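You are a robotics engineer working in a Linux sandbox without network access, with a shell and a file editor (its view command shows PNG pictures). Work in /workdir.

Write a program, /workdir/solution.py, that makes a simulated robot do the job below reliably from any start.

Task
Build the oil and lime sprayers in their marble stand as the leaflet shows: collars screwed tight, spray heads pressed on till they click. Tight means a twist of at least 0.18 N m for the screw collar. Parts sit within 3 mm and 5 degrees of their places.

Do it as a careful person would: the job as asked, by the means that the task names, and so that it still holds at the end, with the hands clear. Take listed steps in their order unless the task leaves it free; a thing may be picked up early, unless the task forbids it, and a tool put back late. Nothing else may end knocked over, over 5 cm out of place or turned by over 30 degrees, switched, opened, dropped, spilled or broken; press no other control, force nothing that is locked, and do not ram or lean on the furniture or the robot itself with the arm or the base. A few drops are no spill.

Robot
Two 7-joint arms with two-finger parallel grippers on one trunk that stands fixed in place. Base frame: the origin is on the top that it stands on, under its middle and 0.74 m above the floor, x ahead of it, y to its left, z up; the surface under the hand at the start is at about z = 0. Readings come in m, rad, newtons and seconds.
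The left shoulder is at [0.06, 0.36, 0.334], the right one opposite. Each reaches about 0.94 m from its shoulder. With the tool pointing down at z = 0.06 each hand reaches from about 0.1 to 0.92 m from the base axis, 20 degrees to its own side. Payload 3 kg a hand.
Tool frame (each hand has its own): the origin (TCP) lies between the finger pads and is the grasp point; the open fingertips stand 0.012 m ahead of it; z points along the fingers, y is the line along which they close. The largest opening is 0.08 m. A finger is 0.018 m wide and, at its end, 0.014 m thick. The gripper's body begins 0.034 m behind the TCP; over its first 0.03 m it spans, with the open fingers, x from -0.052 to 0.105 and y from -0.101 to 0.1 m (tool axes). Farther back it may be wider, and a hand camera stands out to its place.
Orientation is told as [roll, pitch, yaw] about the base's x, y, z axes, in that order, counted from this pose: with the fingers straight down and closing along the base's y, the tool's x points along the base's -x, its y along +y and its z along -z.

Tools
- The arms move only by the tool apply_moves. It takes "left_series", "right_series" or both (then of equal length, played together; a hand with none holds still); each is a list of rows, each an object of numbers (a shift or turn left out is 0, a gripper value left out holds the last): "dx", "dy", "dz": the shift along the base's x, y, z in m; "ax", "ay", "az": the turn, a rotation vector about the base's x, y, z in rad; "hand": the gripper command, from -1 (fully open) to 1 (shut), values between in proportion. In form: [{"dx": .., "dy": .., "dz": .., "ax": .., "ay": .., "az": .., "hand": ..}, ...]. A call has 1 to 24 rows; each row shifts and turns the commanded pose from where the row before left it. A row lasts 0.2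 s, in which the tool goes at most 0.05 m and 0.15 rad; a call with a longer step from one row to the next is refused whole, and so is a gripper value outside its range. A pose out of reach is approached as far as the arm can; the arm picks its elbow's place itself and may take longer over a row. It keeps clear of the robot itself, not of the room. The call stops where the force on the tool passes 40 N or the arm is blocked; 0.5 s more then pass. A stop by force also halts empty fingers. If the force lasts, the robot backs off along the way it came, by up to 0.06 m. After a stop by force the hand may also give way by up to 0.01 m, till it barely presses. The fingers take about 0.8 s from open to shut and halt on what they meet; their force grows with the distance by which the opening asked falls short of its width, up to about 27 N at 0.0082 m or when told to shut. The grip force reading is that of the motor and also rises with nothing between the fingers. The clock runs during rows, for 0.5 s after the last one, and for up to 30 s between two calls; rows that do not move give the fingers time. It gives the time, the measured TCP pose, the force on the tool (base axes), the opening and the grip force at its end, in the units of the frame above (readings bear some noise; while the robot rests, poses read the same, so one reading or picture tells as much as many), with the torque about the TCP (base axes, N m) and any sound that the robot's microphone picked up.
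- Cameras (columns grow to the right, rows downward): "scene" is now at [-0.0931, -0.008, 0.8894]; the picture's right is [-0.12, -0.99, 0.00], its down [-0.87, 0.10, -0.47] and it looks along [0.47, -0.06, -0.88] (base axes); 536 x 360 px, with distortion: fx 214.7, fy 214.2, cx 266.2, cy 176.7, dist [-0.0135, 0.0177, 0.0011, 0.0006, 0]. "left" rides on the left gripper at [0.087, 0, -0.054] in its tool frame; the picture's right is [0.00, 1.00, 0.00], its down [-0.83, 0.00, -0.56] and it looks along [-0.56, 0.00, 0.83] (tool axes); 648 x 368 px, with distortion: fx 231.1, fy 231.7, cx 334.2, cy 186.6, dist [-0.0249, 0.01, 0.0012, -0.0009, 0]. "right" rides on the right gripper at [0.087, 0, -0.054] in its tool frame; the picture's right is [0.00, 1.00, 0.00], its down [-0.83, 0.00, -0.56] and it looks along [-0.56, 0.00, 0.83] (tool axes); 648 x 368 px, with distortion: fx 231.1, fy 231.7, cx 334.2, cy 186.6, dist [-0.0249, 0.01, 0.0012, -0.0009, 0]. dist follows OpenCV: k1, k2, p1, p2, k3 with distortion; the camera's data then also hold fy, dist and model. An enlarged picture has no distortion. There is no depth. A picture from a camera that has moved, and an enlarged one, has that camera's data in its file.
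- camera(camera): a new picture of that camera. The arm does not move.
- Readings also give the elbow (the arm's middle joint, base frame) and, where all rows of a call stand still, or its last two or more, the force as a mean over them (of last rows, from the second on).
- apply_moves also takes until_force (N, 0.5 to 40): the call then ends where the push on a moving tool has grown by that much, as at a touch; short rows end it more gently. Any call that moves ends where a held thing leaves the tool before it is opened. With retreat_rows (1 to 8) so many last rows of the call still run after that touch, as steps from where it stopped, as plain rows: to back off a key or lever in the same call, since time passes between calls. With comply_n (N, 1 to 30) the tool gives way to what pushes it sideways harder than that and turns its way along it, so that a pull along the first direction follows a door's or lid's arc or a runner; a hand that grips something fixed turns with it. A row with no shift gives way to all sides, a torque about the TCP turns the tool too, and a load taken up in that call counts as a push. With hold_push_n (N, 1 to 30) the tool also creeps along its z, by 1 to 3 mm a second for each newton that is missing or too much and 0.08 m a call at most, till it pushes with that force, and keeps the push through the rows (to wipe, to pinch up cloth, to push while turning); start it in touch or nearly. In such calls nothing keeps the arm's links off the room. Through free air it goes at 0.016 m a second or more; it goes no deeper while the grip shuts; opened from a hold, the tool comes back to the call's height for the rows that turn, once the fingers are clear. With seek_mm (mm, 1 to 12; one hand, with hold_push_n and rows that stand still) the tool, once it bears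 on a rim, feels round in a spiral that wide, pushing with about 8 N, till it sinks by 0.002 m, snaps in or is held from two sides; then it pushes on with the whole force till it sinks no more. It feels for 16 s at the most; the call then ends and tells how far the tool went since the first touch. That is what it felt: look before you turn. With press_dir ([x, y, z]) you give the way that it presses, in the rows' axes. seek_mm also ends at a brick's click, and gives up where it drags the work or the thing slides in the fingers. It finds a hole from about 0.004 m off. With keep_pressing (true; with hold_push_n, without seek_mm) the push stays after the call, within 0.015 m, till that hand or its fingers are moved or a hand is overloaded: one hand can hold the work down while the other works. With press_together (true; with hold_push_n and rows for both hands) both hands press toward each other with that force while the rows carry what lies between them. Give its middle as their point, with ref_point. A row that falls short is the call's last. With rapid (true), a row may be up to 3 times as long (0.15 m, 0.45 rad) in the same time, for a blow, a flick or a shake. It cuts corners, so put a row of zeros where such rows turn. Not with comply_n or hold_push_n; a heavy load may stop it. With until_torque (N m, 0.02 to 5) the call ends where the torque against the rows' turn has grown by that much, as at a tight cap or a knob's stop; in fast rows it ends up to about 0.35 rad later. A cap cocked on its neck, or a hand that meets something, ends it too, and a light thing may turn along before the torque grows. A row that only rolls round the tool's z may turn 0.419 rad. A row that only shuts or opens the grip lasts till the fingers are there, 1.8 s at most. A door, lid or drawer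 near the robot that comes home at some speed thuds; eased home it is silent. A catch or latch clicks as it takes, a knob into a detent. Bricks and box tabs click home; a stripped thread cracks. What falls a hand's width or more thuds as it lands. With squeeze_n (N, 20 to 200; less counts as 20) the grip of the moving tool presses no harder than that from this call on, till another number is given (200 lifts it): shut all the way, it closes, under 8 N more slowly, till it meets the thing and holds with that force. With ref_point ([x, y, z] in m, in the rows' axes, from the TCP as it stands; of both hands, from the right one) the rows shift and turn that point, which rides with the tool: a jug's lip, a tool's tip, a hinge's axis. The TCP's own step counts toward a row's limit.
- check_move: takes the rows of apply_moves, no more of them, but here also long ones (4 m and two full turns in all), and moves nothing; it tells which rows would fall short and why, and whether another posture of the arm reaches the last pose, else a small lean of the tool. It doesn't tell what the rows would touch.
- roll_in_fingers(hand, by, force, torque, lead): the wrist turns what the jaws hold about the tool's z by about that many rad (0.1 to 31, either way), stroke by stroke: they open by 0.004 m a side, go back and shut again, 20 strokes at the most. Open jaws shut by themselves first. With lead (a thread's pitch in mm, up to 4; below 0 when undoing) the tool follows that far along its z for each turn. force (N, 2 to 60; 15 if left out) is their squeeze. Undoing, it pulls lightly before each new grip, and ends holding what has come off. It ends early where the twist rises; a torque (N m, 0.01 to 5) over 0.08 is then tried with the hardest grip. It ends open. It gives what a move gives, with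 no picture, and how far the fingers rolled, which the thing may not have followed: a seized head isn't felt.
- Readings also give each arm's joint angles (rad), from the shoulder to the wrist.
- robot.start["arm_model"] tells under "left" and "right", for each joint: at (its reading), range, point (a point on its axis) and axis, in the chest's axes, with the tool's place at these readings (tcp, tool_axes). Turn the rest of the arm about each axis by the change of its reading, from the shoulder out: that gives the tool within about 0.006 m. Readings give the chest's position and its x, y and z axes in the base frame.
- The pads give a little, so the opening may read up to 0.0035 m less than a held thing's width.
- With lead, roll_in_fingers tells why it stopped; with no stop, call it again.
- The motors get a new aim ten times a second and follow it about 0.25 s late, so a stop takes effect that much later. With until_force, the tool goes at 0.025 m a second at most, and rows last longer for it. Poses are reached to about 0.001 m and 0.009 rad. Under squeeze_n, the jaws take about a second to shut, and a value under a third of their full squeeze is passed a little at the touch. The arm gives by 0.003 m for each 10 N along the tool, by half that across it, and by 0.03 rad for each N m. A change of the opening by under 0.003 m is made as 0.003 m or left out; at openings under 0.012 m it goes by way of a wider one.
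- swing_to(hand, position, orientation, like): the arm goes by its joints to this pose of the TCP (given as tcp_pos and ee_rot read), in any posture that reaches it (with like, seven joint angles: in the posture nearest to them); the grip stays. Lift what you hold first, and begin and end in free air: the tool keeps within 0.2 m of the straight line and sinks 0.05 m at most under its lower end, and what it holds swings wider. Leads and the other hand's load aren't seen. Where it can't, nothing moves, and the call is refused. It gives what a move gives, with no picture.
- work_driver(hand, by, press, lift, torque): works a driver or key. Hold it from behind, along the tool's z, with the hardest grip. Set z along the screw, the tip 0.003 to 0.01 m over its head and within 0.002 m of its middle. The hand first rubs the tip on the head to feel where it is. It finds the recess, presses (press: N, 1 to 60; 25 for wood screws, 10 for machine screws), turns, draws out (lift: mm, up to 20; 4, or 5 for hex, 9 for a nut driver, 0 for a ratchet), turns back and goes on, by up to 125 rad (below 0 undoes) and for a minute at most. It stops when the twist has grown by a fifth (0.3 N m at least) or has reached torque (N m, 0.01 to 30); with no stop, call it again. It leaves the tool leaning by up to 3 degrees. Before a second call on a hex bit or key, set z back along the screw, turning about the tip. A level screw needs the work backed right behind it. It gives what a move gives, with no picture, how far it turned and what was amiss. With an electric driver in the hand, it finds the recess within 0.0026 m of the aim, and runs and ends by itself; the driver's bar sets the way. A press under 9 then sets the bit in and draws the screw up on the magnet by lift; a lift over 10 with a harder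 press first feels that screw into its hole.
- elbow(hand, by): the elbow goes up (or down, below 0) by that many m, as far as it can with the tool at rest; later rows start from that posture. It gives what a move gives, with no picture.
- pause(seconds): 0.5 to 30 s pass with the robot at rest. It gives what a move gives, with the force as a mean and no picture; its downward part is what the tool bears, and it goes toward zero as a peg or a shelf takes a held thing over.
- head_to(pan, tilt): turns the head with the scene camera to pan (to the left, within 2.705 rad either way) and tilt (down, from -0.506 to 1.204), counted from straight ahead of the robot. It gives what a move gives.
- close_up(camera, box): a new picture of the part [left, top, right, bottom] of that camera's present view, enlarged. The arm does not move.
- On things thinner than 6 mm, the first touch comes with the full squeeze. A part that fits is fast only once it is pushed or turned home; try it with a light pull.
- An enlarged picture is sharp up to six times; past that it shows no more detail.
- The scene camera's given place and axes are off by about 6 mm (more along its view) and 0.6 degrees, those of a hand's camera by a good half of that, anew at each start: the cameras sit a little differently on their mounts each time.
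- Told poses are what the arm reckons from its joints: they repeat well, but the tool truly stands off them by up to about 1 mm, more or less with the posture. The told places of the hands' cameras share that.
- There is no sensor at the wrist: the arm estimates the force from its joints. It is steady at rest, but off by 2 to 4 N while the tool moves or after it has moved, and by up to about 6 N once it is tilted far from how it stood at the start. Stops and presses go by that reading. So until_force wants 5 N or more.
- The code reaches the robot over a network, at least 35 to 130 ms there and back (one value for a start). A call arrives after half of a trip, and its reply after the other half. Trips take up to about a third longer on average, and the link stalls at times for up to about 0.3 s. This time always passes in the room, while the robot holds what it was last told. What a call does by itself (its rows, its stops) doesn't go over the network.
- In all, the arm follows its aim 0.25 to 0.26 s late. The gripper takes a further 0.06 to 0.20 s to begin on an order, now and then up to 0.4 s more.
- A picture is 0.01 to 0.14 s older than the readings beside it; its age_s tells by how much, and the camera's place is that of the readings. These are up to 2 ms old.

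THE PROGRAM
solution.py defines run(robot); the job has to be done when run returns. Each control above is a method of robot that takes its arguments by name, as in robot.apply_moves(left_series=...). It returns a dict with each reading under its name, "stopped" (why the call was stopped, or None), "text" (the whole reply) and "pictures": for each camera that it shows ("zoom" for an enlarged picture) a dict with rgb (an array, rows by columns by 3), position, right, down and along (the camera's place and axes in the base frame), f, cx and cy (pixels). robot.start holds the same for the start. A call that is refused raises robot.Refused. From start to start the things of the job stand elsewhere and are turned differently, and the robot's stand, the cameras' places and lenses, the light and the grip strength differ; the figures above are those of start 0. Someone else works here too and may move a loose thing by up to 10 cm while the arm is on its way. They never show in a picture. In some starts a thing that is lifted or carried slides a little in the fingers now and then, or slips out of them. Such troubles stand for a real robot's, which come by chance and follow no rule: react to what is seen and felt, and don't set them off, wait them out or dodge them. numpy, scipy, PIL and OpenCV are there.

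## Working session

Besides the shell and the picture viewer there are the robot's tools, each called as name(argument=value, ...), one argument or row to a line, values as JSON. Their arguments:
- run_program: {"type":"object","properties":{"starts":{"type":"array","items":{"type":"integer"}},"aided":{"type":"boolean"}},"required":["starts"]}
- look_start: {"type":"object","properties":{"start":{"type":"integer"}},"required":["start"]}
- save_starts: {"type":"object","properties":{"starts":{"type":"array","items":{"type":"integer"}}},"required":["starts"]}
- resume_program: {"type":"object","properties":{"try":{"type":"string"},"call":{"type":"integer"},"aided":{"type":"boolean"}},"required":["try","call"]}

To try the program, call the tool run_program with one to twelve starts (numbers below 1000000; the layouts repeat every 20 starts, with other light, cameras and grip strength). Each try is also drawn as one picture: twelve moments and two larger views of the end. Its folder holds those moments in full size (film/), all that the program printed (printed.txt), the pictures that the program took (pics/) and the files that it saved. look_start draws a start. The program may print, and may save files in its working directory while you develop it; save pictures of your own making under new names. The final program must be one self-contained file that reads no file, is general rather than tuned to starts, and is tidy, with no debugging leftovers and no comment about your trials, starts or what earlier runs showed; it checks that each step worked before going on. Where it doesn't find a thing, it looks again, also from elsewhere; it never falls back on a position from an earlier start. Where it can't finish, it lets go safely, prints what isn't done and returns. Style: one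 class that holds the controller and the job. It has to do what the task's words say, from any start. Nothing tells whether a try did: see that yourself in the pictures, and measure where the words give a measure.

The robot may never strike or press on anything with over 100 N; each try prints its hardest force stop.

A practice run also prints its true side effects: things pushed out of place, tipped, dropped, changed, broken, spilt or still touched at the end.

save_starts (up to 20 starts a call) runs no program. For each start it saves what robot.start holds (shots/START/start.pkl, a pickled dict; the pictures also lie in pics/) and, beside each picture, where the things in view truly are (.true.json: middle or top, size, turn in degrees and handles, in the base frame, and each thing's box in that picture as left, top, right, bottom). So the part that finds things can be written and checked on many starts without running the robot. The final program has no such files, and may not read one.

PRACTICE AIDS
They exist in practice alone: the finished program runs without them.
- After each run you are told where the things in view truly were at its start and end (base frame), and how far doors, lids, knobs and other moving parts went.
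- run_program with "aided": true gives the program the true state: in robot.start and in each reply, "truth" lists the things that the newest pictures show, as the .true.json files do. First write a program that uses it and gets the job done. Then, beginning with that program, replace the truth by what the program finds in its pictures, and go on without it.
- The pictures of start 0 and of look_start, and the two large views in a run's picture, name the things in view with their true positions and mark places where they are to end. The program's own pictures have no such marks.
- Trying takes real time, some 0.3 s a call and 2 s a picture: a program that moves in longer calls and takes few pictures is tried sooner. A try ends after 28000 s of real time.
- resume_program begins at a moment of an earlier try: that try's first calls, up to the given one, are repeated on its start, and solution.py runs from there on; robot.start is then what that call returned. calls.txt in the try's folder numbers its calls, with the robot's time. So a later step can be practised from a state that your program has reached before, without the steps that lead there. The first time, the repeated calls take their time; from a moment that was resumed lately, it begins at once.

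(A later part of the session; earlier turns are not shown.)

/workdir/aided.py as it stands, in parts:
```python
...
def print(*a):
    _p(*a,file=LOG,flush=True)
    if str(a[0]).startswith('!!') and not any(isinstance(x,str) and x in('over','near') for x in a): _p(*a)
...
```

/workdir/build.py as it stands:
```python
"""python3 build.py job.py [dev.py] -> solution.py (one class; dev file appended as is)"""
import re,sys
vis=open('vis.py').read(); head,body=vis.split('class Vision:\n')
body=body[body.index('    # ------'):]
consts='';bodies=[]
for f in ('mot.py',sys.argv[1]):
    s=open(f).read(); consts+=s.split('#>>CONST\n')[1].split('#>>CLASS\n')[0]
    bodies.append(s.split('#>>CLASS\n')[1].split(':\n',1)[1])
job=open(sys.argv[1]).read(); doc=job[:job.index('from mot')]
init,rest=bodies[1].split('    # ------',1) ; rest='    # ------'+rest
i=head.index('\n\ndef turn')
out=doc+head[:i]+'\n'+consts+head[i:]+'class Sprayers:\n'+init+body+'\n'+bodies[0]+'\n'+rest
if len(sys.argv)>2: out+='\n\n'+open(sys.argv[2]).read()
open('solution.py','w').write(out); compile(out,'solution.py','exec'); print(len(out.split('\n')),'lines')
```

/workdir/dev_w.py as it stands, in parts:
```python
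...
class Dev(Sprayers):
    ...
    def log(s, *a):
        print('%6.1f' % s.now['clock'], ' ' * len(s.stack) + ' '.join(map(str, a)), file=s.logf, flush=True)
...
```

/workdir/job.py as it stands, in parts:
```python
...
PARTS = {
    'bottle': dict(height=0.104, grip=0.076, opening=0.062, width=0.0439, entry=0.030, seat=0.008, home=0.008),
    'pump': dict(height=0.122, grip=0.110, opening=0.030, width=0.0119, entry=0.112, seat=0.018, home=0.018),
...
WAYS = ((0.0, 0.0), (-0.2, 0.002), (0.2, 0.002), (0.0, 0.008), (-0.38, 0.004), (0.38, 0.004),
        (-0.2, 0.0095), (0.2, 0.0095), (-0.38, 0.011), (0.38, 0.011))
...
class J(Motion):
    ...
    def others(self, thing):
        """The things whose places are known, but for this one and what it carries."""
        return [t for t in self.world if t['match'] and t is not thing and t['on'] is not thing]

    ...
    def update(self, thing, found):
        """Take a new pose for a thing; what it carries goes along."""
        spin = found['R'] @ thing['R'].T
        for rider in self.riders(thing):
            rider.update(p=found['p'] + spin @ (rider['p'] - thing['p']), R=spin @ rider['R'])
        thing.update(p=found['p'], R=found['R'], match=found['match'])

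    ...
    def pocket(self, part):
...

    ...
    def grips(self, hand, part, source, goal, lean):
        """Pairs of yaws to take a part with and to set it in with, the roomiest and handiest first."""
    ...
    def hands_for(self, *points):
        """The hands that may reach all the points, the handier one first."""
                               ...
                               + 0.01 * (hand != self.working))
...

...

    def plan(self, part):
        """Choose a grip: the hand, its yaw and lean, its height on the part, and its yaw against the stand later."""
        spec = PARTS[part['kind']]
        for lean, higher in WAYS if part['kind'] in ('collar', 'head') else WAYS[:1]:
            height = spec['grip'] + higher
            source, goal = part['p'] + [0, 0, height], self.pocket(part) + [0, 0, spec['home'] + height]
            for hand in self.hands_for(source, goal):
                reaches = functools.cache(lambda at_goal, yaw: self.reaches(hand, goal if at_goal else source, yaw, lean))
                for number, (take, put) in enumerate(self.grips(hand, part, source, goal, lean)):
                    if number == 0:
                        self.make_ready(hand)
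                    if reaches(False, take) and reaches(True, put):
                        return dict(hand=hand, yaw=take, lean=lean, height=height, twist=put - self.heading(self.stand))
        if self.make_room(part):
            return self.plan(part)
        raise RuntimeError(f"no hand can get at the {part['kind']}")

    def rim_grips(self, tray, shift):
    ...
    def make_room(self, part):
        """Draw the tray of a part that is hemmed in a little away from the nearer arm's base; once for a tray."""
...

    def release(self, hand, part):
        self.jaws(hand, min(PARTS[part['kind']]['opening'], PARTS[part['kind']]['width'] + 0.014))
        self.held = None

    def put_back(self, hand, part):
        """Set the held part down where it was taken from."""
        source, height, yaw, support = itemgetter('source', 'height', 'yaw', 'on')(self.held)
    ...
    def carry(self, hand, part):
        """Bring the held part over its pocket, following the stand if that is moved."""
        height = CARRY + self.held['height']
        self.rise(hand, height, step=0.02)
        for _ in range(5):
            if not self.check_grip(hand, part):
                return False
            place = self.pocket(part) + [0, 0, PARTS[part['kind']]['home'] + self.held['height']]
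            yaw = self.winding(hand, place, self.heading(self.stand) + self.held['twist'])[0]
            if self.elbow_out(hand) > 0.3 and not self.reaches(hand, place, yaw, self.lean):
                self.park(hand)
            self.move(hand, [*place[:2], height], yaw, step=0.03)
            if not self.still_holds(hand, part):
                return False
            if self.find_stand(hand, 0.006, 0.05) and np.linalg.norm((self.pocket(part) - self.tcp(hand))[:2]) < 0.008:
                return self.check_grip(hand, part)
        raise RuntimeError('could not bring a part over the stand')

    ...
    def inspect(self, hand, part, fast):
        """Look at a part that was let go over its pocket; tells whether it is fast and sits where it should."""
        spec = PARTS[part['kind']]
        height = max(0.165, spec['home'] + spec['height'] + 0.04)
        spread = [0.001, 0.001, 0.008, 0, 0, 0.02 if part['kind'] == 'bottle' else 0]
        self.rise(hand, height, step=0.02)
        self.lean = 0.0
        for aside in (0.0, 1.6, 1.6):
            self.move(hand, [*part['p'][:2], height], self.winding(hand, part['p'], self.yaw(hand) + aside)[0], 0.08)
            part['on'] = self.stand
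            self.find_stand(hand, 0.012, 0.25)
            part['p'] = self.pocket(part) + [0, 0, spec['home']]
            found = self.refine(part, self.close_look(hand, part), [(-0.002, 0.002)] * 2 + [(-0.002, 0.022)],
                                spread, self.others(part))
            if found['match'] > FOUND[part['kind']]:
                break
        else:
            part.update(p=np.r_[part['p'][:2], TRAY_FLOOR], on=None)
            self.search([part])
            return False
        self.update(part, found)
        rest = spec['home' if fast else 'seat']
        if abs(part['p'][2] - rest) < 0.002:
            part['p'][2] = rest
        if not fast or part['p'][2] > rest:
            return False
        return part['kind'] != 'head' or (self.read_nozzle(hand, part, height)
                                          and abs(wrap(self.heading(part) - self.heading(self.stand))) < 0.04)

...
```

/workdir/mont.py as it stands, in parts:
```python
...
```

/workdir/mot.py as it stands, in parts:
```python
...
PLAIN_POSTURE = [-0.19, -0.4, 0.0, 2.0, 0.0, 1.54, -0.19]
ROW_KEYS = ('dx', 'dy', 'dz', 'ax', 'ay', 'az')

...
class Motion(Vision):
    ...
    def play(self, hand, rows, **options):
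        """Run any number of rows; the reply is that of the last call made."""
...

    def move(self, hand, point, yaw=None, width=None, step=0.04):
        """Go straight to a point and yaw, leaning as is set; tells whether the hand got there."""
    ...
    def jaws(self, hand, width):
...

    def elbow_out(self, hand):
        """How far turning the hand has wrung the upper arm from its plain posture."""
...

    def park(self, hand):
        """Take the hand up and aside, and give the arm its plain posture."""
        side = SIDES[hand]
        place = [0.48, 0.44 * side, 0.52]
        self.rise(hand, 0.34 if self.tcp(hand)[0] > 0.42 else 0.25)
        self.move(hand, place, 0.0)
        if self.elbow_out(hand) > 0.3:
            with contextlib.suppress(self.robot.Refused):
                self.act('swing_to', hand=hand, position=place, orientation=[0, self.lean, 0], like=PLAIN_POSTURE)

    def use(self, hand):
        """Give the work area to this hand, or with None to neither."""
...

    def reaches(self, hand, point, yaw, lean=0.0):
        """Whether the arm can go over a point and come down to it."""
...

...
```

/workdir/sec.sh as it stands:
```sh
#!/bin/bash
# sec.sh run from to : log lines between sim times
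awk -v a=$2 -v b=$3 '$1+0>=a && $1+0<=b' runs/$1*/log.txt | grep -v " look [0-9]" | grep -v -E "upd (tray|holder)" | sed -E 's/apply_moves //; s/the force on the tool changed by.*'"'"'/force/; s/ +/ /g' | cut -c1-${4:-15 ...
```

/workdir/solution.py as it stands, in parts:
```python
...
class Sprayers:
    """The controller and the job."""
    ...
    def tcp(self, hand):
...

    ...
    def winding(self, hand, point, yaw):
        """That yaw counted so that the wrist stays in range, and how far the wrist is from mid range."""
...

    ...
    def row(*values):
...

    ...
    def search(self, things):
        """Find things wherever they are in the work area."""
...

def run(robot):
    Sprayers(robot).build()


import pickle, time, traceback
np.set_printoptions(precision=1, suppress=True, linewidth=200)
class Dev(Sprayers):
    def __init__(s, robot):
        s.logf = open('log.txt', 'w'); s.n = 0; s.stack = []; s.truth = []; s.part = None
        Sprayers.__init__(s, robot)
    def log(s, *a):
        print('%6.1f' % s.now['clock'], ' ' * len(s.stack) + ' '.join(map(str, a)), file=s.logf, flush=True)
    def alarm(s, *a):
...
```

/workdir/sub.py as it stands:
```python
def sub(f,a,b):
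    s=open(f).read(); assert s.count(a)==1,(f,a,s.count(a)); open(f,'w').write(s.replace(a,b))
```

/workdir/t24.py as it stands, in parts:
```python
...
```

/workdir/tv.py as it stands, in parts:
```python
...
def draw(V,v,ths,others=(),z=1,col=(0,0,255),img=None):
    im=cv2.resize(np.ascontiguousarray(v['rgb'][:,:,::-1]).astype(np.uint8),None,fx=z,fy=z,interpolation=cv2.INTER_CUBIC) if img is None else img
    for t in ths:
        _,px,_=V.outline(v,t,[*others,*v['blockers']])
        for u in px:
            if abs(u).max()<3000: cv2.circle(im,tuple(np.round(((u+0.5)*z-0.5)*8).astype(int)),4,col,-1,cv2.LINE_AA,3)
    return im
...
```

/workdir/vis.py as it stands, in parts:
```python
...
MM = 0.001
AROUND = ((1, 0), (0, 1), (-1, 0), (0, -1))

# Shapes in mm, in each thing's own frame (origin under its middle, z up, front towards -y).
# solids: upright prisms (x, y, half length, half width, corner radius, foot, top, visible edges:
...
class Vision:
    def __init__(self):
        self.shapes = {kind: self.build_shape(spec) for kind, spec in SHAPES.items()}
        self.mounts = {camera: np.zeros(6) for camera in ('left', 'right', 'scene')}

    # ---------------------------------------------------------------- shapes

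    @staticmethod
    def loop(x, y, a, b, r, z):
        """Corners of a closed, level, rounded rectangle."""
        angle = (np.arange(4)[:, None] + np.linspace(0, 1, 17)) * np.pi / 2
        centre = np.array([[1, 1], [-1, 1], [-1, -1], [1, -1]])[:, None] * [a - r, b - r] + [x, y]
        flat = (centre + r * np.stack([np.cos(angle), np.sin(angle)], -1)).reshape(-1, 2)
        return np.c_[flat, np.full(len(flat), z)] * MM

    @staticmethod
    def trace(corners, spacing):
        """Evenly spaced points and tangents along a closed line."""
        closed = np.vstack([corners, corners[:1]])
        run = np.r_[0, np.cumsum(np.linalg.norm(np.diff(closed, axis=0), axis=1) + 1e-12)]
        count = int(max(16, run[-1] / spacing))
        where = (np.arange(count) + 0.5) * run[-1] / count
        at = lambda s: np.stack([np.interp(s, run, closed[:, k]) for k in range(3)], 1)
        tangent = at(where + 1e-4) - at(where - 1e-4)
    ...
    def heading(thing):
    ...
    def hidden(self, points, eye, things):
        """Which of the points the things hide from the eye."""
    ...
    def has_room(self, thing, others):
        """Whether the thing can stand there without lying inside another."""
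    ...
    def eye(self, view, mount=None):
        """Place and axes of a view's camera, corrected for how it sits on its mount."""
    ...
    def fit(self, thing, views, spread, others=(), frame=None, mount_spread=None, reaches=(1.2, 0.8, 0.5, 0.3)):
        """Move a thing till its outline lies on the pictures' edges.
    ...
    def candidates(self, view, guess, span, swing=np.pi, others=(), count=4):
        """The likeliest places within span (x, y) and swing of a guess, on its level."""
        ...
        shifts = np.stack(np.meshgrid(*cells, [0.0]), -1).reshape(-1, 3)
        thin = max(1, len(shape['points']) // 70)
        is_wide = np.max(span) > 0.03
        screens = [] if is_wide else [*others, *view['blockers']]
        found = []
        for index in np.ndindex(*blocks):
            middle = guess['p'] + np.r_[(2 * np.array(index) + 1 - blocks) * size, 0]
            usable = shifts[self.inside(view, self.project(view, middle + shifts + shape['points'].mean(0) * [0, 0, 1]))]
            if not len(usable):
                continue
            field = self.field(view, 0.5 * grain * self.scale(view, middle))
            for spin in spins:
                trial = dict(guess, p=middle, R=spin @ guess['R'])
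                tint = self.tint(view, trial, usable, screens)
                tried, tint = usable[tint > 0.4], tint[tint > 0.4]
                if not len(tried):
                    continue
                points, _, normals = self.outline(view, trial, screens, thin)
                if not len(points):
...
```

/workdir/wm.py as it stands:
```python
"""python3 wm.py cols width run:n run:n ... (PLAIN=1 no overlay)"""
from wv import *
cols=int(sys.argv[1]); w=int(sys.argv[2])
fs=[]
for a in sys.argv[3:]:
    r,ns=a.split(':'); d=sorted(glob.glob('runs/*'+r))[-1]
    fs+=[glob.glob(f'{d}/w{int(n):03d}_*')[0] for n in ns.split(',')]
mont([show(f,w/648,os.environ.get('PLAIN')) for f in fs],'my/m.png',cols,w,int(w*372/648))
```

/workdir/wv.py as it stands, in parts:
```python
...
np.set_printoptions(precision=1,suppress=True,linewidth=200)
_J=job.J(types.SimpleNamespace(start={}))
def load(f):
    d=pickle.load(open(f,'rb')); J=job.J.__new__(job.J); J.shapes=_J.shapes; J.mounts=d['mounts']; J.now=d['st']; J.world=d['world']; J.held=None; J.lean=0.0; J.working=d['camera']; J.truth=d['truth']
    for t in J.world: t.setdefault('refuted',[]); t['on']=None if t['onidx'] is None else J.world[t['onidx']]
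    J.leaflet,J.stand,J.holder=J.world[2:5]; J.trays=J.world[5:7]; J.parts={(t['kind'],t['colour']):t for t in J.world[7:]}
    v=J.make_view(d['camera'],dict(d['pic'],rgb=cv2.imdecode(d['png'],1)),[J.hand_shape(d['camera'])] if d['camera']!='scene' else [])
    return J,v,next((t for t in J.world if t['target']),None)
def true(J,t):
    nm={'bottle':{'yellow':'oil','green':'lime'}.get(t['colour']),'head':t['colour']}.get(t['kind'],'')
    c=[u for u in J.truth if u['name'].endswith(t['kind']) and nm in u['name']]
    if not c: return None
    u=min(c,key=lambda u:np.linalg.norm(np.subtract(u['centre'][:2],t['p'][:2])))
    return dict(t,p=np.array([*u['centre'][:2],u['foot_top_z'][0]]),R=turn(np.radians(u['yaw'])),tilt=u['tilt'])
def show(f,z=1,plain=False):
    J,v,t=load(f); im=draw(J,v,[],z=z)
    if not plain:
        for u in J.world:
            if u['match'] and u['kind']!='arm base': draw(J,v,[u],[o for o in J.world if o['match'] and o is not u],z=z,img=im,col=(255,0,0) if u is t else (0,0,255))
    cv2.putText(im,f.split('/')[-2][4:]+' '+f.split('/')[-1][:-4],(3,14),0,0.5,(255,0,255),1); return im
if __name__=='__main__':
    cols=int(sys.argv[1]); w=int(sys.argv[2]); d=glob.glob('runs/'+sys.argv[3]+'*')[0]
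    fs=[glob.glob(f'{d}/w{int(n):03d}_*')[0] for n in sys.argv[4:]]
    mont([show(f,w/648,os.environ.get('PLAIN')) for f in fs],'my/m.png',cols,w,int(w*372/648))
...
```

save_starts(
  starts=[2060,2061,2062,2063,2064,2065,2066,2067,2068,2069,2070,2071,2072,2073,2074,2075,2076,2077,2078,2079],
)

```text
shots/2060: start.pkl, pics/000_scene.true.json, pics/000_right.true.json, pics/000_left.true.json
shots/2061: start.pkl, pics/000_scene.true.json, pics/000_right.true.json, pics/000_left.true.json
shots/2062: start.pkl, pics/000_scene.true.json, pics/000_right.true.json, pics/000_left.true.json
shots/2063: start.pkl, pics/000_scene.true.json, pics/000_right.true.json, pics/000_left.true.json
shots/2064: start.pkl, pics/000_scene.true.json, pics/000_right.true.json, pics/000_left.true.json
shots/2065: start.pkl, pics/000_scene.true.json, pics/000_right.true.json, pics/000_left.true.json
shots/2066: start.pkl, pics/000_scene.true.json, pics/000_right.true.json, pics/000_left.true.json
shots/2067: start.pkl, pics/000_scene.true.json, pics/000_right.true.json, pics/000_left.true.json
shots/2068: start.pkl, pics/000_scene.true.json, pics/000_right.true.json, pics/000_left.true.json
shots/2069: start.pkl, pics/000_scene.true.json, pics/000_right.true.json, pics/000_left.true.json
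shots/2070: start.pkl, pics/000_scene.true.json, pics/000_right.true.json, pics/000_left.true.json
shots/2071: start.pkl, pics/000_scene.true.json, pics/000_right.true.json, pics/000_left.true.json
shots/2072: start.pkl, pics/000_scene.true.json, pics/000_right.true.json, pics/000_left.true.json
shots/2073: start.pkl, pics/000_scene.true.json, pics/000_right.true.json, pics/000_left.true.json
shots/2074: start.pkl, pics/000_scene.true.json, pics/000_right.true.json, pics/000_left.true.json
shots/2075: start.pkl, pics/000_scene.true.json, pics/000_right.true.json, pics/000_left.true.json
shots/2076: start.pkl, pics/000_scene.true.json, pics/000_right.true.json, pics/000_left.true.json
shots/2077: start.pkl, pics/000_scene.true.json, pics/000_right.true.json, pics/000_left.true.json
shots/2078: start.pkl, pics/000_scene.true.json, pics/000_right.true.json, pics/000_left.true.json
shots/2079: start.pkl, pics/000_scene.true.json, pics/000_right.true.json, pics/000_left.true.json
```

save_starts(
  starts=[2080,2081,2082,2083,2084,2085,2086,2087,2088,2089,2090,2091,2092,2093,2094,2095,2096,2097,2098,2099],
)

```text
shots/2080: start.pkl, pics/000_scene.true.json, pics/000_right.true.json, pics/000_left.true.json
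shots/2081: start.pkl, pics/000_scene.true.json, pics/000_right.true.json, pics/000_left.true.json
shots/2082: start.pkl, pics/000_scene.true.json, pics/000_right.true.json, pics/000_left.true.json
shots/2083: start.pkl, pics/000_scene.true.json, pics/000_right.true.json, pics/000_left.true.json
shots/2084: start.pkl, pics/000_scene.true.json, pics/000_right.true.json, pics/000_left.true.json
shots/2085: start.pkl, pics/000_scene.true.json, pics/000_right.true.json, pics/000_left.true.json
shots/2086: start.pkl, pics/000_scene.true.json, pics/000_right.true.json, pics/000_left.true.json
shots/2087: start.pkl, pics/000_scene.true.json, pics/000_right.true.json, pics/000_left.true.json
shots/2088: start.pkl, pics/000_scene.true.json, pics/000_right.true.json, pics/000_left.true.json
shots/2089: start.pkl, pics/000_scene.true.json, pics/000_right.true.json, pics/000_left.true.json
shots/2090: start.pkl, pics/000_scene.true.json, pics/000_right.true.json, pics/000_left.true.json
shots/2091: start.pkl, pics/000_scene.true.json, pics/000_right.true.json, pics/000_left.true.json
shots/2092: start.pkl, pics/000_scene.true.json, pics/000_right.true.json, pics/000_left.true.json
shots/2093: start.pkl, pics/000_scene.true.json, pics/000_right.true.json, pics/000_left.true.json
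shots/2094: start.pkl, pics/000_scene.true.json, pics/000_right.true.json, pics/000_left.true.json
shots/2095: start.pkl, pics/000_scene.true.json, pics/000_right.true.json, pics/000_left.true.json
shots/2096: start.pkl, pics/000_scene.true.json, pics/000_right.true.json, pics/000_left.true.json
shots/2097: start.pkl, pics/000_scene.true.json, pics/000_right.true.json, pics/000_left.true.json
shots/2098: start.pkl, pics/000_scene.true.json, pics/000_right.true.json, pics/000_left.true.json
shots/2099: start.pkl, pics/000_scene.true.json, pics/000_right.true.json, pics/000_left.true.json
```

```bash
cd /workdir; cat > t35.py <<'EOF'
import glob,cv2,numpy as np
np.set_printoptions(precision=2,suppress=True,linewidth=200)
ds={d.split('/')[1]:d for d in glob.glob('shots/*')}
ds.update({d.split('start')[1]:d for d in glob.glob('runs/*')})
rows=[]
for s,d in ds.items():
    for cam in('scene','left','right'):
        im=cv2.imread(f'{d}/pics/000_{cam}.png')
        if im is None: continue
        im=im[...,::-1].astype(np.float32); m=im.mean((0,1)); g=im.mean(2)
        hp=g-cv2.GaussianBlur(g,(0,0),1.5); noise=1.48*np.median(np.abs(hp))/g.mean()*100
        gr=lambda s:np.percentile(np.hypot(*np.gradient(cv2.GaussianBlur(g,(0,0),s))),99.5)
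        rows.append((s,cam,np.log(m[0]/m[1]),np.log(m[2]/m[1]),g.mean(),noise,gr(0.6)/gr(2.0),(im.max(2)>250).mean()*100))
print(len(ds))
for i,n in enumerate(('r/g','b/g','bright','noise%','sharp','clip%')):
    for cams in(('scene',),('left','right')):
        Q=sorted((r for r in rows if r[1] in cams),key=lambda r:r[2+i]); v=np.array([r[2+i] for r in Q])
        f=lambda q:' '.join('%s%s:%.2f'%(r[0],r[1][0],r[2+i]) for r in q)
        print(n,cams[0],np.percentile(v,[5,50,95]),'LOW',f(Q[:3]),'HIGH',f(Q[-3:]))
EOF
python3 t35.py
```

```text
189
r/g scene [0.05 0.11 0.16] LOW 2092s:-0.05 99s:0.02 2082s:0.04 HIGH 71s:0.18 2021s:0.19 89s:0.21
r/g left [0.06 0.13 0.2 ] LOW 2069r:-0.01 1000l:0.01 2099l:0.02 HIGH 91l:0.28 2028l:0.33 95r:0.44
b/g scene [-0.24 -0.19 -0.13] LOW 71s:-0.26 89s:-0.26 2032s:-0.26 HIGH 2099s:-0.11 59s:-0.11 2043s:-0.08
b/g left [-0.3  -0.23 -0.15] LOW 95r:-0.44 2063l:-0.34 7l:-0.34 HIGH 2018r:-0.12 2069r:-0.09 2054r:-0.09
bright scene [115.53 131.69 155.64] LOW 2004s:97.83 2063s:102.06 2008s:102.63 HIGH 9s:163.96 5s:165.96 2069s:176.22
bright left [ 99.46 120.37 144.86] LOW 1r:89.59 18l:90.74 4r:91.03 HIGH 2069r:162.16 2044r:166.46 2044l:173.14
noise% scene [0.95 1.36 2.07] LOW 11s:0.86 7s:0.87 2021s:0.90 HIGH 90s:2.60 2008s:2.64 2063s:2.73
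noise% left [0.67 1.26 2.3 ] LOW 2067l:0.48 2000l:0.54 2069r:0.56 HIGH 2031r:2.80 90r:3.01 1017r:3.01
sharp scene [2.   2.18 2.41] LOW 49s:1.89 90s:1.93 2045s:1.94 HIGH 84s:2.45 2018s:2.46 2054s:2.49
sharp left [1.83 2.24 2.6 ] LOW 2067r:1.71 52r:1.72 97l:1.72 HIGH 66l:2.81 80r:2.88 94r:2.94
clip% scene [0.   1.12 8.22] LOW 2075s:0.00 2063s:0.00 2076s:0.00 HIGH 5s:16.46 12s:17.31 2069s:24.25
clip% left [0.  0.  3.5] LOW 2094l:0.00 3r:0.00 2019r:0.00 HIGH 2042r:18.39 2044l:22.72 2044r:26.61[ WARN:0@11.590] global loadsave.cpp:275 findDecoder imread_('runs/026_start46/pics/000_scene.png'): can't open/read file: check file path/integrity
[ WARN:0@11.590] global loadsave.cpp:275 findDecoder imread_('runs/026_start46/pics/000_left.png'): can't open/read file: check file path/integrity
[ WARN:0@11.590] global loadsave.cpp:275 findDecoder imread_('runs/026_start46/pics/000_right.png'): can't open/read file: check file path/integrity
[ WARN:0@11.839] global loadsave.cpp:275 findDecoder imread_('runs/025_start45/pics/000_scene.png'): can't open/read file: check file path/integrity
[ WARN:0@11.839] global loadsave.cpp:275 findDecoder imread_('runs/025_start45/pics/000_left.png'): can't open/read file: check file path/integrity
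[ WARN:0@11.839] global loadsave.cpp:275 findDecoder imread_('runs/025_start45/pics/000_right.png'): can't open/read file: check file path/integrity
[ WARN:0@13.648] global loadsave.cpp:275 findDecoder imread_('runs/035_start67/pics/000_scene.png'): can't open/read file: check file path/integrity
[ WARN:0@13.648] global loadsave.cpp:275 findDecoder imread_('runs/035_start67/pics/000_left.png'): can't open/read file: check file path/integrity
[ WARN:0@13.648] global loadsave.cpp:275 findDecoder imread_('runs/035_start67/pics/000_right.png'): can't open/read file: check file path/integrity
```

```bash
cd /workdir && awk '{print $4}' runs/038_start1017/calls.txt | uniq -c | tr '\n' ';' | sed 's/  */ /g'; echo; ls runs/038_start1017/w* | tail -3; python3 - <<'EOF'
from wv import *
J,v,t=load(sorted(glob.glob('runs/038_start1017/w*.pkl'))[-1])
for t in J.world: print(t['kind'],t['colour'],t['p']*1e3,round(np.degrees(J.heading(t))),round(t['match'],2))
print(J.now['left_joint angles'])
c=J.parts['collar','green']
for lean,hi in WAYS:
    h=.0145+hi; s=c['p']+[0,0,h]; g=J.pocket(c)+[0,0,.101+h]
    print(lean,hi,[(hand,len(J.grips(hand,c,s,g,lean))) for hand in J.hands_for(s,g)])
EOF
```

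```text
 4 apply_moves; 3 close_up; 1 apply_moves; 1 close_up; 1 apply_moves; 1 close_up; 1 apply_moves; 1 close_up; 1 apply_moves; 1 close_up; 2 apply_moves; 1 close_up; 2 apply_moves; 1 swing_to; 1 apply_moves; 1 close_up; 1 apply_moves; 1 close_up; 1 apply_moves; 1 close_up; 1 apply_moves; 1 close_up; 2 apply_moves; 1 close_up; 2 apply_moves; 39 check_move; 1 apply_moves; 1 close_up; 6 apply_moves; 1 close_up; 102 check_move; 2 apply_moves;
runs/038_start1017/w013_calibrate_right.pkl
runs/038_start1017/w014_draw_tray_left.pkl
runs/038_start1017/w015_look_round_left.pkl
arm base None [ 60. 360.   0.] 0 1.0
arm base None [  60. -360.    0.] 0 1.0
leaflet None [ 518.5 -120.3    0. ] -92 0.67
stand None [294.9 -11.7   0. ] -169 0.77
holder None [ 356.4 -236.1    4. ] -90 0.62
tray None [ 314.5 -239.1   -0. ] 90 0.74
tray None [261.5 168.9  -0. ] 89 0.56
bottle yellow [300.4 217.4   4. ] 3 0.48
bottle green [303.1 128.2   4. ] 2 0.62
pump yellow [ 356.5 -200.1   13. ] 0 0.62
pump green [ 356.3 -272.1   13. ] 0 0.62
collar yellow [ 267.9 -196.4    4. ] 0 0.78
collar green [ 267.6 -275.2    4. ] 0 0.76
head yellow [216.5 130.7   4. ] 0 0.49
head green [214.1 209.9   4. ] 0 0.56
[0.49, 0.283, 0.815, 2.147, -0.279, 0.819, -0.101]
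0.0 0.0 [('left', 56)]
-0.2 0.002 [('left', 72)]
0.2 0.002 [('left', 0)]
0.0 0.008 [('left', 56)]
-0.38 0.004 [('left', 44)]
0.38 0.004 [('left', 12)]
-0.2 0.0095 [('left', 72)]
0.2 0.0095 [('left', 0)]
-0.38 0.011 [('left', 44)]
0.38 0.011 [('left', 12)]
```

```bash
cd /workdir && cp solution.py sol_dev.bak && python3 - <<'EOF'
import pickle,glob
src=open('sol_dev.bak').read()
src=src[:src.index('import pickle, time, traceback')]
src+='''
def run(robot):
    s=Sprayers(robot); s.working='left'
    print(s.tcp('left'), s.now['left_joint angles'], s.yaw('left'))
    for name,point in (('src',np.array([0.2707,-0.2803,0.0185])),('goal',np.array([0.2586,-0.0188,0.1155]))):
        for y in np.arange(-3,3.1,1.0):
            yaw=s.winding('left',point,y)[0]; hand='left'
            above = np.r_[point[:2], max(0.22, point[2])]
            rows = [s.row(*(above - s.tcp(hand)), 0, 0, yaw - s.yaw(hand)), s.row(0,0,0), s.row(*(point - above))]
            print(name,'%.2f'%yaw,robot.check_move(left_series=rows)['text'][:230].replace('\\n',' | '))
'''
open('solution.py','w').write(src)
EOF
grep -n "" runs/038_start1017/calls.txt | sed -n '80,84p'
```

```text
80:80 94.0 s apply_moves
81:81 96.2 s apply_moves
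82:82 96.4 s close_up
83:83 97.2 s check_move
84:84 97.3 s check_move
```

resume_program(
  try="038_start1017",
  call=82,
)

```text
start 1017: the program ran to its end; ended at 98 s after 14 calls; force stops 0; side effects: none; picture: runs/044_start1017/film.png
truly, at the start (base frame, m): marble stand middle [0.294, -0.011, 0.015], turned -169.0 degrees; oil sprayer bottle middle [0.299, 0.22, 0.056], turned -88.0 degrees; spray pump middle [0.32, -0.219, 0.074], turned -90.0 degrees; lime juice bottle middle [0.302, 0.13, 0.056], turned -88.0 degrees; spray pump middle [0.32, -0.291, 0.074], turned -90.0 degrees; screw collar middle [0.23, -0.215, 0.012], turned -90.0 degrees; yellow spray head middle [0.214, 0.132, 0.013], turned -88.0 degrees; screw collar middle [0.23, -0.295, 0.012], turned -90.0 degrees; green spray head middle [0.211, 0.212, 0.013], turned -88.0 degrees; sprayer leaflet middle [0.527, -0.118, 0.133], turned -91.0 degrees; pump holder middle [0.32, -0.255, 0.056], turned -90.0 degrees; black tray middle [0.275, -0.255, 0.007], turned -90.0 degrees; orange napkin middle [0.414, -0.475, 0.019], its own corners [[0.476, -0.44, 0.018], [0.509, -0.561, 0.021], [0.394, -0.595, 0.001], [0.337, -0.37, 0.001]], 38% lying open; grey tray middle [0.26, 0.174, 0.007], turned -88.0 degrees
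truly, at the end (base frame, m): marble stand middle [0.294, -0.011, 0.015], turned -169.0 degrees; oil sprayer bottle middle [0.299, 0.22, 0.056], turned -88.0 degrees; spray pump middle [0.361, -0.206, 0.074], turned -91.0 degrees; lime juice bottle middle [0.302, 0.13, 0.056], turned -88.0 degrees; spray pump middle [0.359, -0.278, 0.074], turned -91.0 degrees; screw collar middle [0.271, -0.2, 0.012], turned -91.0 degrees; yellow spray head middle [0.214, 0.132, 0.013], turned -88.0 degrees; screw collar middle [0.269, -0.28, 0.012], turned -91.0 degrees; green spray head middle [0.211, 0.212, 0.013], turned -88.0 degrees; pump holder middle [0.36, -0.242, 0.056], turned -91.0 degrees; black tray middle [0.315, -0.241, 0.007], turned -91.0 degrees; sprayer leaflet middle [0.527, -0.118, 0.133], turned -91.0 degrees; orange napkin middle [0.414, -0.475, 0.019], its own corners [[0.476, -0.44, 0.018], [0.509, -0.561, 0.021], [0.394, -0.595, 0.001], [0.337, -0.37, 0.001]], 38% lying open; grey tray middle [0.26, 0.174, 0.007], turned -88.0 degrees
[ 0.2187 -0.1788  0.2102] [0.49, 0.283, 0.815, 2.147, -0.279, 0.819, -0.101] -1.5780000000000003
src -3.00 every row is in reach
src -2.00 every row is in reach
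src -1.00 left hand would fall short: row 1, 2, 3 (row 1: the arm would meet the other arm; short by 0.078 m and 0.401 rad; another posture of the arm reaches the last pose)
src 0.00 left hand would fall short: row 1, 2, 3 (row 1: the arm would meet the other arm; short by 0.092 m and 1.274 rad; another posture of the arm reaches the last pose)
src 1.00 left hand would fall short: row 1, 2, 3 (row 1: the arm would meet the other arm; short by 0.098 m and 2.217 rad; another posture of the arm reaches the last pose)
src -4.28 every row is in reach
src -3.28 every row is in reach
goal -3.00 every row is in reach
goal -2.00 every row is in reach
goal -1.00 every row is in reach
goal 0.00 every row is in reach
goal 1.00 every row is in reach
goal -4.28 every row is in reach
goal -3.28 every row is in reach
```

```bash
cd /workdir && cp sol_dev.bak solution.py; python3 - <<'EOF'
import re,glob,numpy as np
n=0
for f in sorted(glob.glob('runs/03[0678]*/log.txt')):
    L=[l for l in open(f) if ' look 0' not in l and ' look 1' not in l]
    for i,l in enumerate(L):
        m=re.search(r'^\s*([\d.]+)\s+SHORT (\w+) \[(.*?)\] \[(.*?)\] \((.*)\) (\S+)',l)
        if not m or 'make_fast' in L[i-1] or 'left the tool' in L[i-1]: continue
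        a,b=(np.array(m[k].split(),float) for k in(3,4)); y=re.findall(r'-?\d+\.\d+',m[5].replace('float64',''))
        print(f[5:-8],m[1],m[2],a.round(),'miss',(b-a).round(),'yawmiss %.2f'%(float(m[6])-float(y[0])) if y else '','|',' '.join(L[i-1].split()[1:3]))
EOF
grep -h " park " runs/03[678]*/log.txt | awk '{print $3,$NF}' | sort | awk '{if($2>0.1)c[$1]++; n[$1]++} END{for(k in n)print k,n[k],c[k]}'
```

```text
037_start86 606.6 right [278. 315. 160.] miss [ 0. -0.  0.] yawmiss 0.08 | upd head/g
038_start1019 407.9 left [ 258. -335.  250.] miss [ 1.  0. -5.]  | look_round True
038_start1019 409.5 left [480. 440. 520.] miss [-220. -772. -274.] yawmiss -0.18 | SHORT left
038_start93 617.4 right [226. 314. 160.] miss [1. 1. 1.] yawmiss 0.09 | upd head/g
038_start93 619.0 right [227. 315. 250.] miss [ -0.  -0. -23.]  | read_nozzle True
038_start98 635.6 right [227. 299. 250.] miss [ -0.  -0. -31.]  | read_nozzle True
038_start99 407.4 left [ 258. -334.  250.] miss [-0. -0. -6.]  | look_round True
038_start99 409.0 left [480. 440. 520.] miss [-222. -774. -276.] yawmiss -0.35 | SHORT left
left 166 50
right 158 60
```

```bash
cd /workdir && bash sec.sh 038_start99 398 452 150 | grep -v -E "upd (bottle|pump|stand)"; bash sec.sh 038_start93 600 650 150 | grep -v -E "upd (bottle|pump|stand|collar)"
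```

```text
 406.4 upd collar/g at [ 258.7 -333.3 4. ] 0deg m0.79 ERR [-0.3 0.7 -0. ] 
 406.4 look_round True 
 407.4 SHORT left [ 258.4 -333.6 250. ] [ 258.3 -333.8 244.5] () -0.35
 409.0 SHORT left [480. 440. 520.] [ 258.3 -333.5 243.7] (0.0,) -0.35
 412.1 park left 1.02 0.01
 412.1 plan left -0.17 lean 0.20 h 0.0165
 423.9 upd collar/g at [ 259.1 -334. 4. ] 0deg m0.82 ERR [ 0.1 -0. -0. ] 
 431.7 grasp held [ 3.3 -0.1 -16. ] w 32.5
 434.6 check_grip True collar/g at [ 258.7 -334.3 167.9] -0deg m0.74 ERR [-0.3 0.7 -0.1] held [ 3.3 -0.4 -18.7] w 32.5
 437.9 check_grip True collar/g at [213.6 -75.7 168.1] -12deg m0.74 ERR [-0.4 0.3 0.1] TILT 1 held [ 3.3 -0.2 -18.8] w 32.5
 437.9 carry True 
 447.4 msg ['stopped in row 17 (left hand): force] F [-0.2 1. 1.1]
 447.4 insert True foot [215. -76.5 110. ]
 447.4 !! make_fast False 
 450.8 upd collar/g at [215.2 -76.3 109.5] -12deg m0.76 ERR [ 0.2 0.7 -0.5] 
 450.8 !! inspect False collar/g at [215.2 -76.3 110. ] -12deg m0.76 ERR [0.2 0.7 0. ] 
 607.7 upd head/g at [226.3 314.7 4. ] 0deg m0.71 ERR [-0.7 -0.3 0. ] 90.0
 607.7 look_round True 
 609.5 upd head/g at [226. 314.2 4. ] 0deg m0.93 ERR [-1. -0.8 0. ] 90.0
 617.4 SHORT right [226. 314.2 160. ] [226.8 315. 161. ] (np.float64(-0.34499999999999975),) -0.25
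 617.4 upd head/g at [226.4 315. 4. ] 0deg m0.89 ERR [-0.6 -0. 0. ] 90.0
 617.4 read_nozzle True head/g at [226.4 315. 4. ] -90deg m0.89 ERR [-0.6 -0. 0. ] 0.0
 619.0 SHORT right [226.8 315. 250. ] [226.4 314.9 227.1] () -0.25
 629.8 park right 1.13 0.00
 629.8 plan right 2.27 lean -0.20 h 0.0170
 641.4 upd head/g at [225.5 315.3 4. ] -90deg m0.87 ERR [-1.5 0.3 0. ] 0.0
 648.8 grasp held [ -3.6 -0.3 -16.1] w 17.9
```

```bash
cd /workdir && python3 - <<'EOF'
from sub import sub
sub('vis.py',"AROUND = ((1, 0), (0, 1), (-1, 0), (0, -1))\n","AROUND = ((1, 0), (0, 1), (-1, 0), (0, -1))\nROOM_TONE = np.array([1.13, 1.0, 0.81])  # each camera's colours are balanced to give the room this mean colour\n")
sub('vis.py','''    @staticmethod
    def make_view(camera, picture, blockers=()):
        rgb = picture['rgb'].astype(np.float32)
''','''    @staticmethod
    def balance(picture):
        """The gains that take the colour cast out of a camera, from a picture of the room."""
        mean = picture['rgb'].mean((0, 1))
        return ROOM_TONE * mean[1] / mean

    def make_view(self, camera, picture, blockers=()):
        rgb = (picture['rgb'] * self.gains[camera]).astype(np.float32)
''')
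sub('job.py',"""        self.mounts = {camera: np.zeros(6) for camera in ('left', 'right', 'scene')}
""","""        self.gains = {camera: self.balance(picture) for camera, picture in robot.start['pictures'].items()}
        self.mounts = {camera: np.zeros(6) for camera in self.gains}
""")
sub('job.py',"grip=0.076,","grip=0.0725,")
sub('job.py','''    def release(self, hand, part):
        self.jaws(''','''    def release(self, hand, part):
        """Take the push off the part, so that the opening fingers do not drag it, and let go."""
        push = self.now[hand + '_contact_force'][2]
        if push > 8:
            self.play(hand, [self.row(0, 0, GIVE * push / 3)] * 3)
        self.jaws(''')
sub('mot.py',"ROW_KEYS =","GIVE = 0.0003  # m that the arm gives for each N along the tool\nROW_KEYS =")
sub('job.py',"self.heading(self.stand))) < 0.04)","self.heading(self.stand))) < 0.05)")
sub('job.py','''    def plan(self, part):
        """Choose a grip: the hand, its yaw and lean, its height on the part, and its yaw against the stand later."""
''','''    def choose_grip(self, part):
        """A grip in reach, if any: the hand, its yaw and lean, its height on the part, and its later yaw to the stand."""
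''')
sub('job.py','''        if self.make_room(part):
            return self.plan(part)
        raise RuntimeError(f"no hand can get at the {part['kind']}")
''','''        return None

    def plan(self, part):
        """Choose a grip; if there is none, try with both arms parked, and then after making room."""
        grip = self.choose_grip(part)
        while not grip:
            self.use(None)
            grip = self.choose_grip(part)
            if not grip and not self.make_room(part):
                raise RuntimeError(f"no hand can get at the {part['kind']}")
        return grip
''')
sub('job.py',"if self.elbow_out(hand) > 0.3 and not self.reaches(hand, place, yaw, self.lean):","if not self.reaches(hand, place, yaw, self.lean):")
sub('mot.py','''        self.move(hand, place, 0.0)
        if self.elbow_out(hand) > 0.3:
''','''        if not self.move(hand, place, 0.0) or self.elbow_out(hand) > 0.1:
''')
sub('wv.py',"_J=job.J(types.SimpleNamespace(start={}))","_J=job.J(types.SimpleNamespace(start={'pictures':{}}))\nimport functools\n@functools.cache\ndef gains(d):\n    ims={c:cv2.imread(f'{d}/pics/000_{c}.png') if os.path.exists(f'{d}/pics/000_{c}.png') else None for c in('scene','left','right')}\n    return {c:np.ones(3) if im is None or os.environ.get('RAW') else _J.balance({'rgb':im[...,::-1]}) for c,im in ims.items()}")
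sub('wv.py',"J.shapes=_J.shapes;","J.shapes=_J.shapes; J.gains=gains(os.path.dirname(f));")
EOF
cat > t36.py <<'EOF'
import pickle,cv2,numpy as np
from vis import *
np.set_printoptions(precision=2,suppress=True)
R=pickle.load(open('cast.pkl','rb'))
for cam in(('scene',),('left','right')):
  for bal in(0,1):
    Y=[];G=[]
    for r in R:
        if r['cam'] not in cam: continue
        g_=Vision.balance({'rgb':cv2.imread(f"{r['run']}/pics/000_{r['cam']}.png")[...,::-1]}) if bal else 1
        a,g,b=r['yellow']*g_; Y.append((((g-b)/(a+10)-0.29)/0.13,((g-b)/max(a-b,1)-0.5)/0.08,a/g))
        a,g,b=r['green']*g_; G.append(((g-max(a,b))/(g+10)-0.12)/0.12)
    print(cam[0],bal,'yellow',np.percentile(Y,[0,5,50],axis=0).T.tolist().__repr__()[:0],np.percentile(Y,[0,5,50],axis=0).T.ravel(),'green',np.percentile(G,[0,5,50]))
EOF
python3 t36.py; (python3 t24.py '03[78]' 0 > my/a.txt & python3 t24.py '03[78]' 1 > my/b.txt; wait); cat my/a.txt my/b.txt | sort
```

```text
scene 0 yellow  [-0.09  2.14  2.45  2.12  2.32  2.8   1.14  1.24  1.32] green [-0.03  1.7   2.14]
scene 1 yellow  [0.05 2.17 2.46 1.93 2.46 2.69 1.18 1.25 1.34] green [-0.38  1.81  2.08]
left 0 yellow  [1.67 2.21 2.57 0.69 2.28 2.87 1.17 1.22 1.32] green [0.43 2.25 2.77]
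left 1 yellow  [2.09 2.3  2.61 2.26 2.61 2.95 1.18 1.23 1.31] green [0.16 2.37 2.81]
start10 st62/0 ho67/3 tr91/3 tr65/6 bo53/5 bo57/4 co78/3 co77/4 he77/4 he58/5 8s
start10 st67/0 ho62/4 tr56/5 tr58/6 bo48/2 bo42/1 co78/3 co76/5 he62/1 he53/2 9s
start10 st73/0 ho69/2 tr78/2 tr76/1 bo50/1 bo47/0 co78/1 co76/1 he57/1 he58/1 9s
start10 st77/0 ho71/2 tr66/0 tr65/3 bo51/2 bo55/2 co79/2 co77/3 he68/2 he68/3 9s
start80 st62/0 ho66/2 tr91/3 tr73/3 bo51/5 bo59/4 co73/2 co73/2 he70/4 he59/5 9s
start81 st73/0 ho62/4 tr92/3 tr73/3 bo46/5 bo52/4 co80/2 co75/3 he57/3 he54/4 10s
start82 st74/0 ho69/3 tr90/2 tr79/0 bo55/2 bo57/2 co80/2 co0/313!! he68/1 he54/2 9s
start83 st63/0 ho68/2 tr71/4 tr61/1 bo44/2 bo52/1 co78/1 co77/2 he58/1 he52/2 10s
start84 st67/0 ho66/3 tr87/2 tr77/2 bo50/2 bo57/1 co80/3 co78/2 he57/2 he64/2 9s
start85 st71/0 ho63/1 tr79/2 tr67/1 bo52/1 bo59/1 co81/1 co78/2 he66/1 he54/1 9s
start86 st69/0 ho65/3 tr79/2 tr76/1 bo44/3 bo51/2 co85/2 co81/3 he54/2 he61/3 9s
start87 st67/0 ho67/2 tr72/3 tr68/1 bo48/1 bo51/0 co78/1 co76/2 he60/0 he66/0 9s
start88 st65/0 ho64/1 tr87/1 tr64/1 bo49/1 bo58/1 co74/1 co71/1 he64/1 he50/1 8s
start89 st66/0 ho68/2 tr70/2 tr66/2 bo49/1 bo51/2 co81/1 co79/2 he64/2 he56/1 9s
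start90 st70/0 ho62/1 tr87/1 tr65/4 bo45/2 bo56/2 co74/1 co74/2 he63/1 he51/1 9s
start91 st60/0 ho58/1 tr80/2 tr64/3 bo54/1 bo64/1 co79/0 co74/1 he54/1 he53/0 9s
start92 st63/0 ho64/3 tr83/3 tr76/2 bo57/3 bo61/3 co76/2 co74/3 he73/3 he69/3 9s
start93 st62/0 ho69/1 tr75/3 tr67/1 bo46/1 bo57/0 co80/1 co78/1 he65/1 he56/1 9s
start94 st70/0 ho70/2 tr89/3 tr69/2 bo50/1 bo59/1 co79/2 co79/1 he65/1 he60/1 8s
start95 st62/0 ho67/3 tr68/4 tr59/1 bo52/1 bo65/0 co77/2 co0/310!! he67/1 he63/1 9s
start96 st64/0 ho70/3 tr84/2 tr60/5 bo55/3 bo71/2 co78/1 co75/2 he70/2 he58/3 8s
start97 st69/0 ho64/3 tr90/1 tr77/2 bo54/3 bo54/2 co78/2 co78/3 he64/2 he59/3 9s
start98 st63/0 ho59/6 tr83/4 tr74/5 bo46/7 bo59/4 co80/3 co75/5 he62/4 he52/5 9s
start99 st77/0 ho69/2 tr85/2 tr74/1 bo52/1 bo52/1 co81/1 co79/1 he70/1 he63/2 9s
```

```bash
cd /workdir && python3 build.py job.py dev.py && PLAIN=1 python3 wm.py 2 560 037_start82:2,4 038_start95:2,4
```

```text
1242 lines
```

View /workdir/my/m.png

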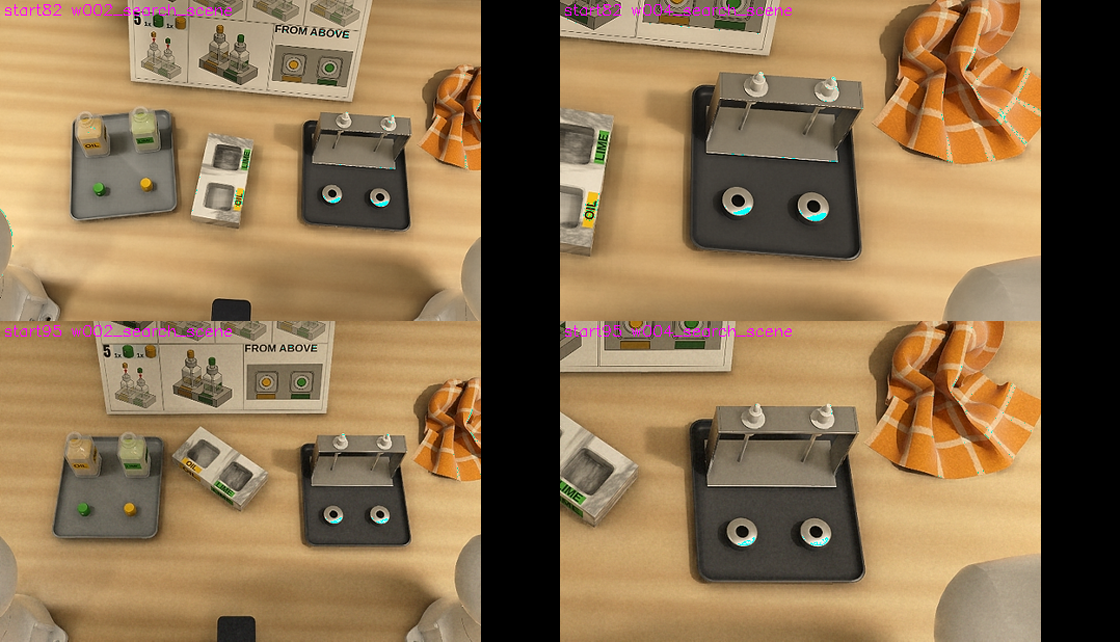

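```bash
cd /workdir && sed -i 's/\.astype(np\.uint8)/.clip(0,255).astype(np.uint8)/' tv.py; grep -n "uint8" tv.py | head -3; python3 - <<'EOF'
from wv import *
for f in ('runs/038_start95/w004_search_scene.pkl','runs/038_start95/w003_search_scene.pkl','runs/037_start82/w003_search_scene.pkl'):
    J,v,t=load(f); c=J.parts['collar','green']; others=J.others(c)
    print(f,[ (u['centre']) for u in J.truth if 'collar' in u['name']],J.parts['collar','yellow']['p']*1e3)
    guess=dict(c,p=np.array([.31,0,.004]),match=0.0)
    for tr in J.candidates(v,guess,np.array([.2,.44]),np.pi,others,6): print('  ',tr['p']*1e3,round(tr['match'],2),round(J.fit(tr,[v],[.004,.004,0,0,0,0],others)['match'],2))
    y=J.parts['collar','yellow']; g=dict(c,p=y['p']+[0,-.08,0])
    for tr in J.candidates(v,g,np.array([.01,.01]),np.pi,others,2): print('  near',tr['p']*1e3,round(tr['match'],2),round(J.fit(tr,[v],[.004,.004,0,0,0,0],others)['match'],2),J.has_room(tr,others), J.hidden(J.shapes['collar']['points']+tr['p'],J.eye(v)[0],others).mean())
EOF
```

```text
27:    im=cv2.resize(np.ascontiguousarray(v['rgb'][:,:,::-1]).clip(0,255).astype(np.uint8),None,fx=z,fy=z,interpolation=cv2.INTER_CUBIC) if img is None else img
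runs/038_start95/w004_search_scene.pkl [[0.267, -0.166, 0.012], [0.267, -0.246, 0.012]] [ 266. -159.    4.]
   [ 505.3 -384.7    4. ] 0.43 0.29
   [ 338.  -143.3    4. ] 0.35 0.16
   [ 230.7 -262.     4. ] 0.34 0.25
   [ 230.7 -268.     4. ] 0.33 0.28
   [ 232.7 -131.3    4. ] 0.31 0.26
   [ 356.  -366.7    4. ] 0.3 0.21
  near [ 266. -239.    4.] 0.88 0.77 True 0.0
runs/038_start95/w003_search_scene.pkl [[0.267, -0.166, 0.012], [0.267, -0.246, 0.012]] [ 266. -159.    4.]
   [399.3 156.    4. ] 0.43 0.41
   [242.7 156.    4. ] 0.36 0.3
   [242.7 298.7   4. ] 0.3 0.21
   [172.7 -17.3   4. ] 0.1 0.13
runs/037_start82/w003_search_scene.pkl [[0.275, -0.161, 0.012], [0.273, -0.241, 0.012]] [ 272.  -157.1    4. ]
   [244.7 123.3   4. ] 0.35 0.29
   [222.7 264.    4. ] 0.31 0.22
   [208.7 420.7   4. ] 0.21 0.29
   [190.7 402.7   4. ] 0.21 0.14
   [324.  322.7   4. ] 0.19 0.13
```

```bash
cd /workdir && python3 - <<'EOF'
from sub import sub
sub('vis.py','''            if not len(usable):
                continue
            field''','''            for twin in (other for other in others if other['kind'] == guess['kind']):
                usable = usable[np.linalg.norm(middle + usable - twin['p'], axis=1) > shape['radius']]
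            if not len(usable):
                continue
            field''')
EOF
(python3 t24.py '03[06]' 0 > my/a.txt & python3 t24.py '03[06]' 1 > my/b.txt; wait); cat my/a.txt my/b.txt | grep -c . ; cat my/a.txt my/b.txt | grep '!!'; python3 t24.py '03[78]_start[89][25]' 0;  python3 t24.py '03[78]_start[89][25]' 1; python3 build.py job.py dev.py
```

```text
22
start82 st74/0 ho69/3 tr90/2 tr79/0 bo55/2 bo57/2 co80/2 co78/2 he68/1 he54/2 8s
start92 st63/0 ho64/3 tr83/3 tr76/2 bo57/3 bo61/3 co76/2 co74/3 he73/3 he69/3 8s
start85 st71/0 ho63/1 tr79/2 tr67/1 bo52/1 bo59/1 co81/1 co78/2 he66/1 he54/1 8s
start95 st62/0 ho67/3 tr68/4 tr59/1 bo52/1 bo65/0 co77/2 co75/3 he67/1 he63/1 8s
1244 lines
```

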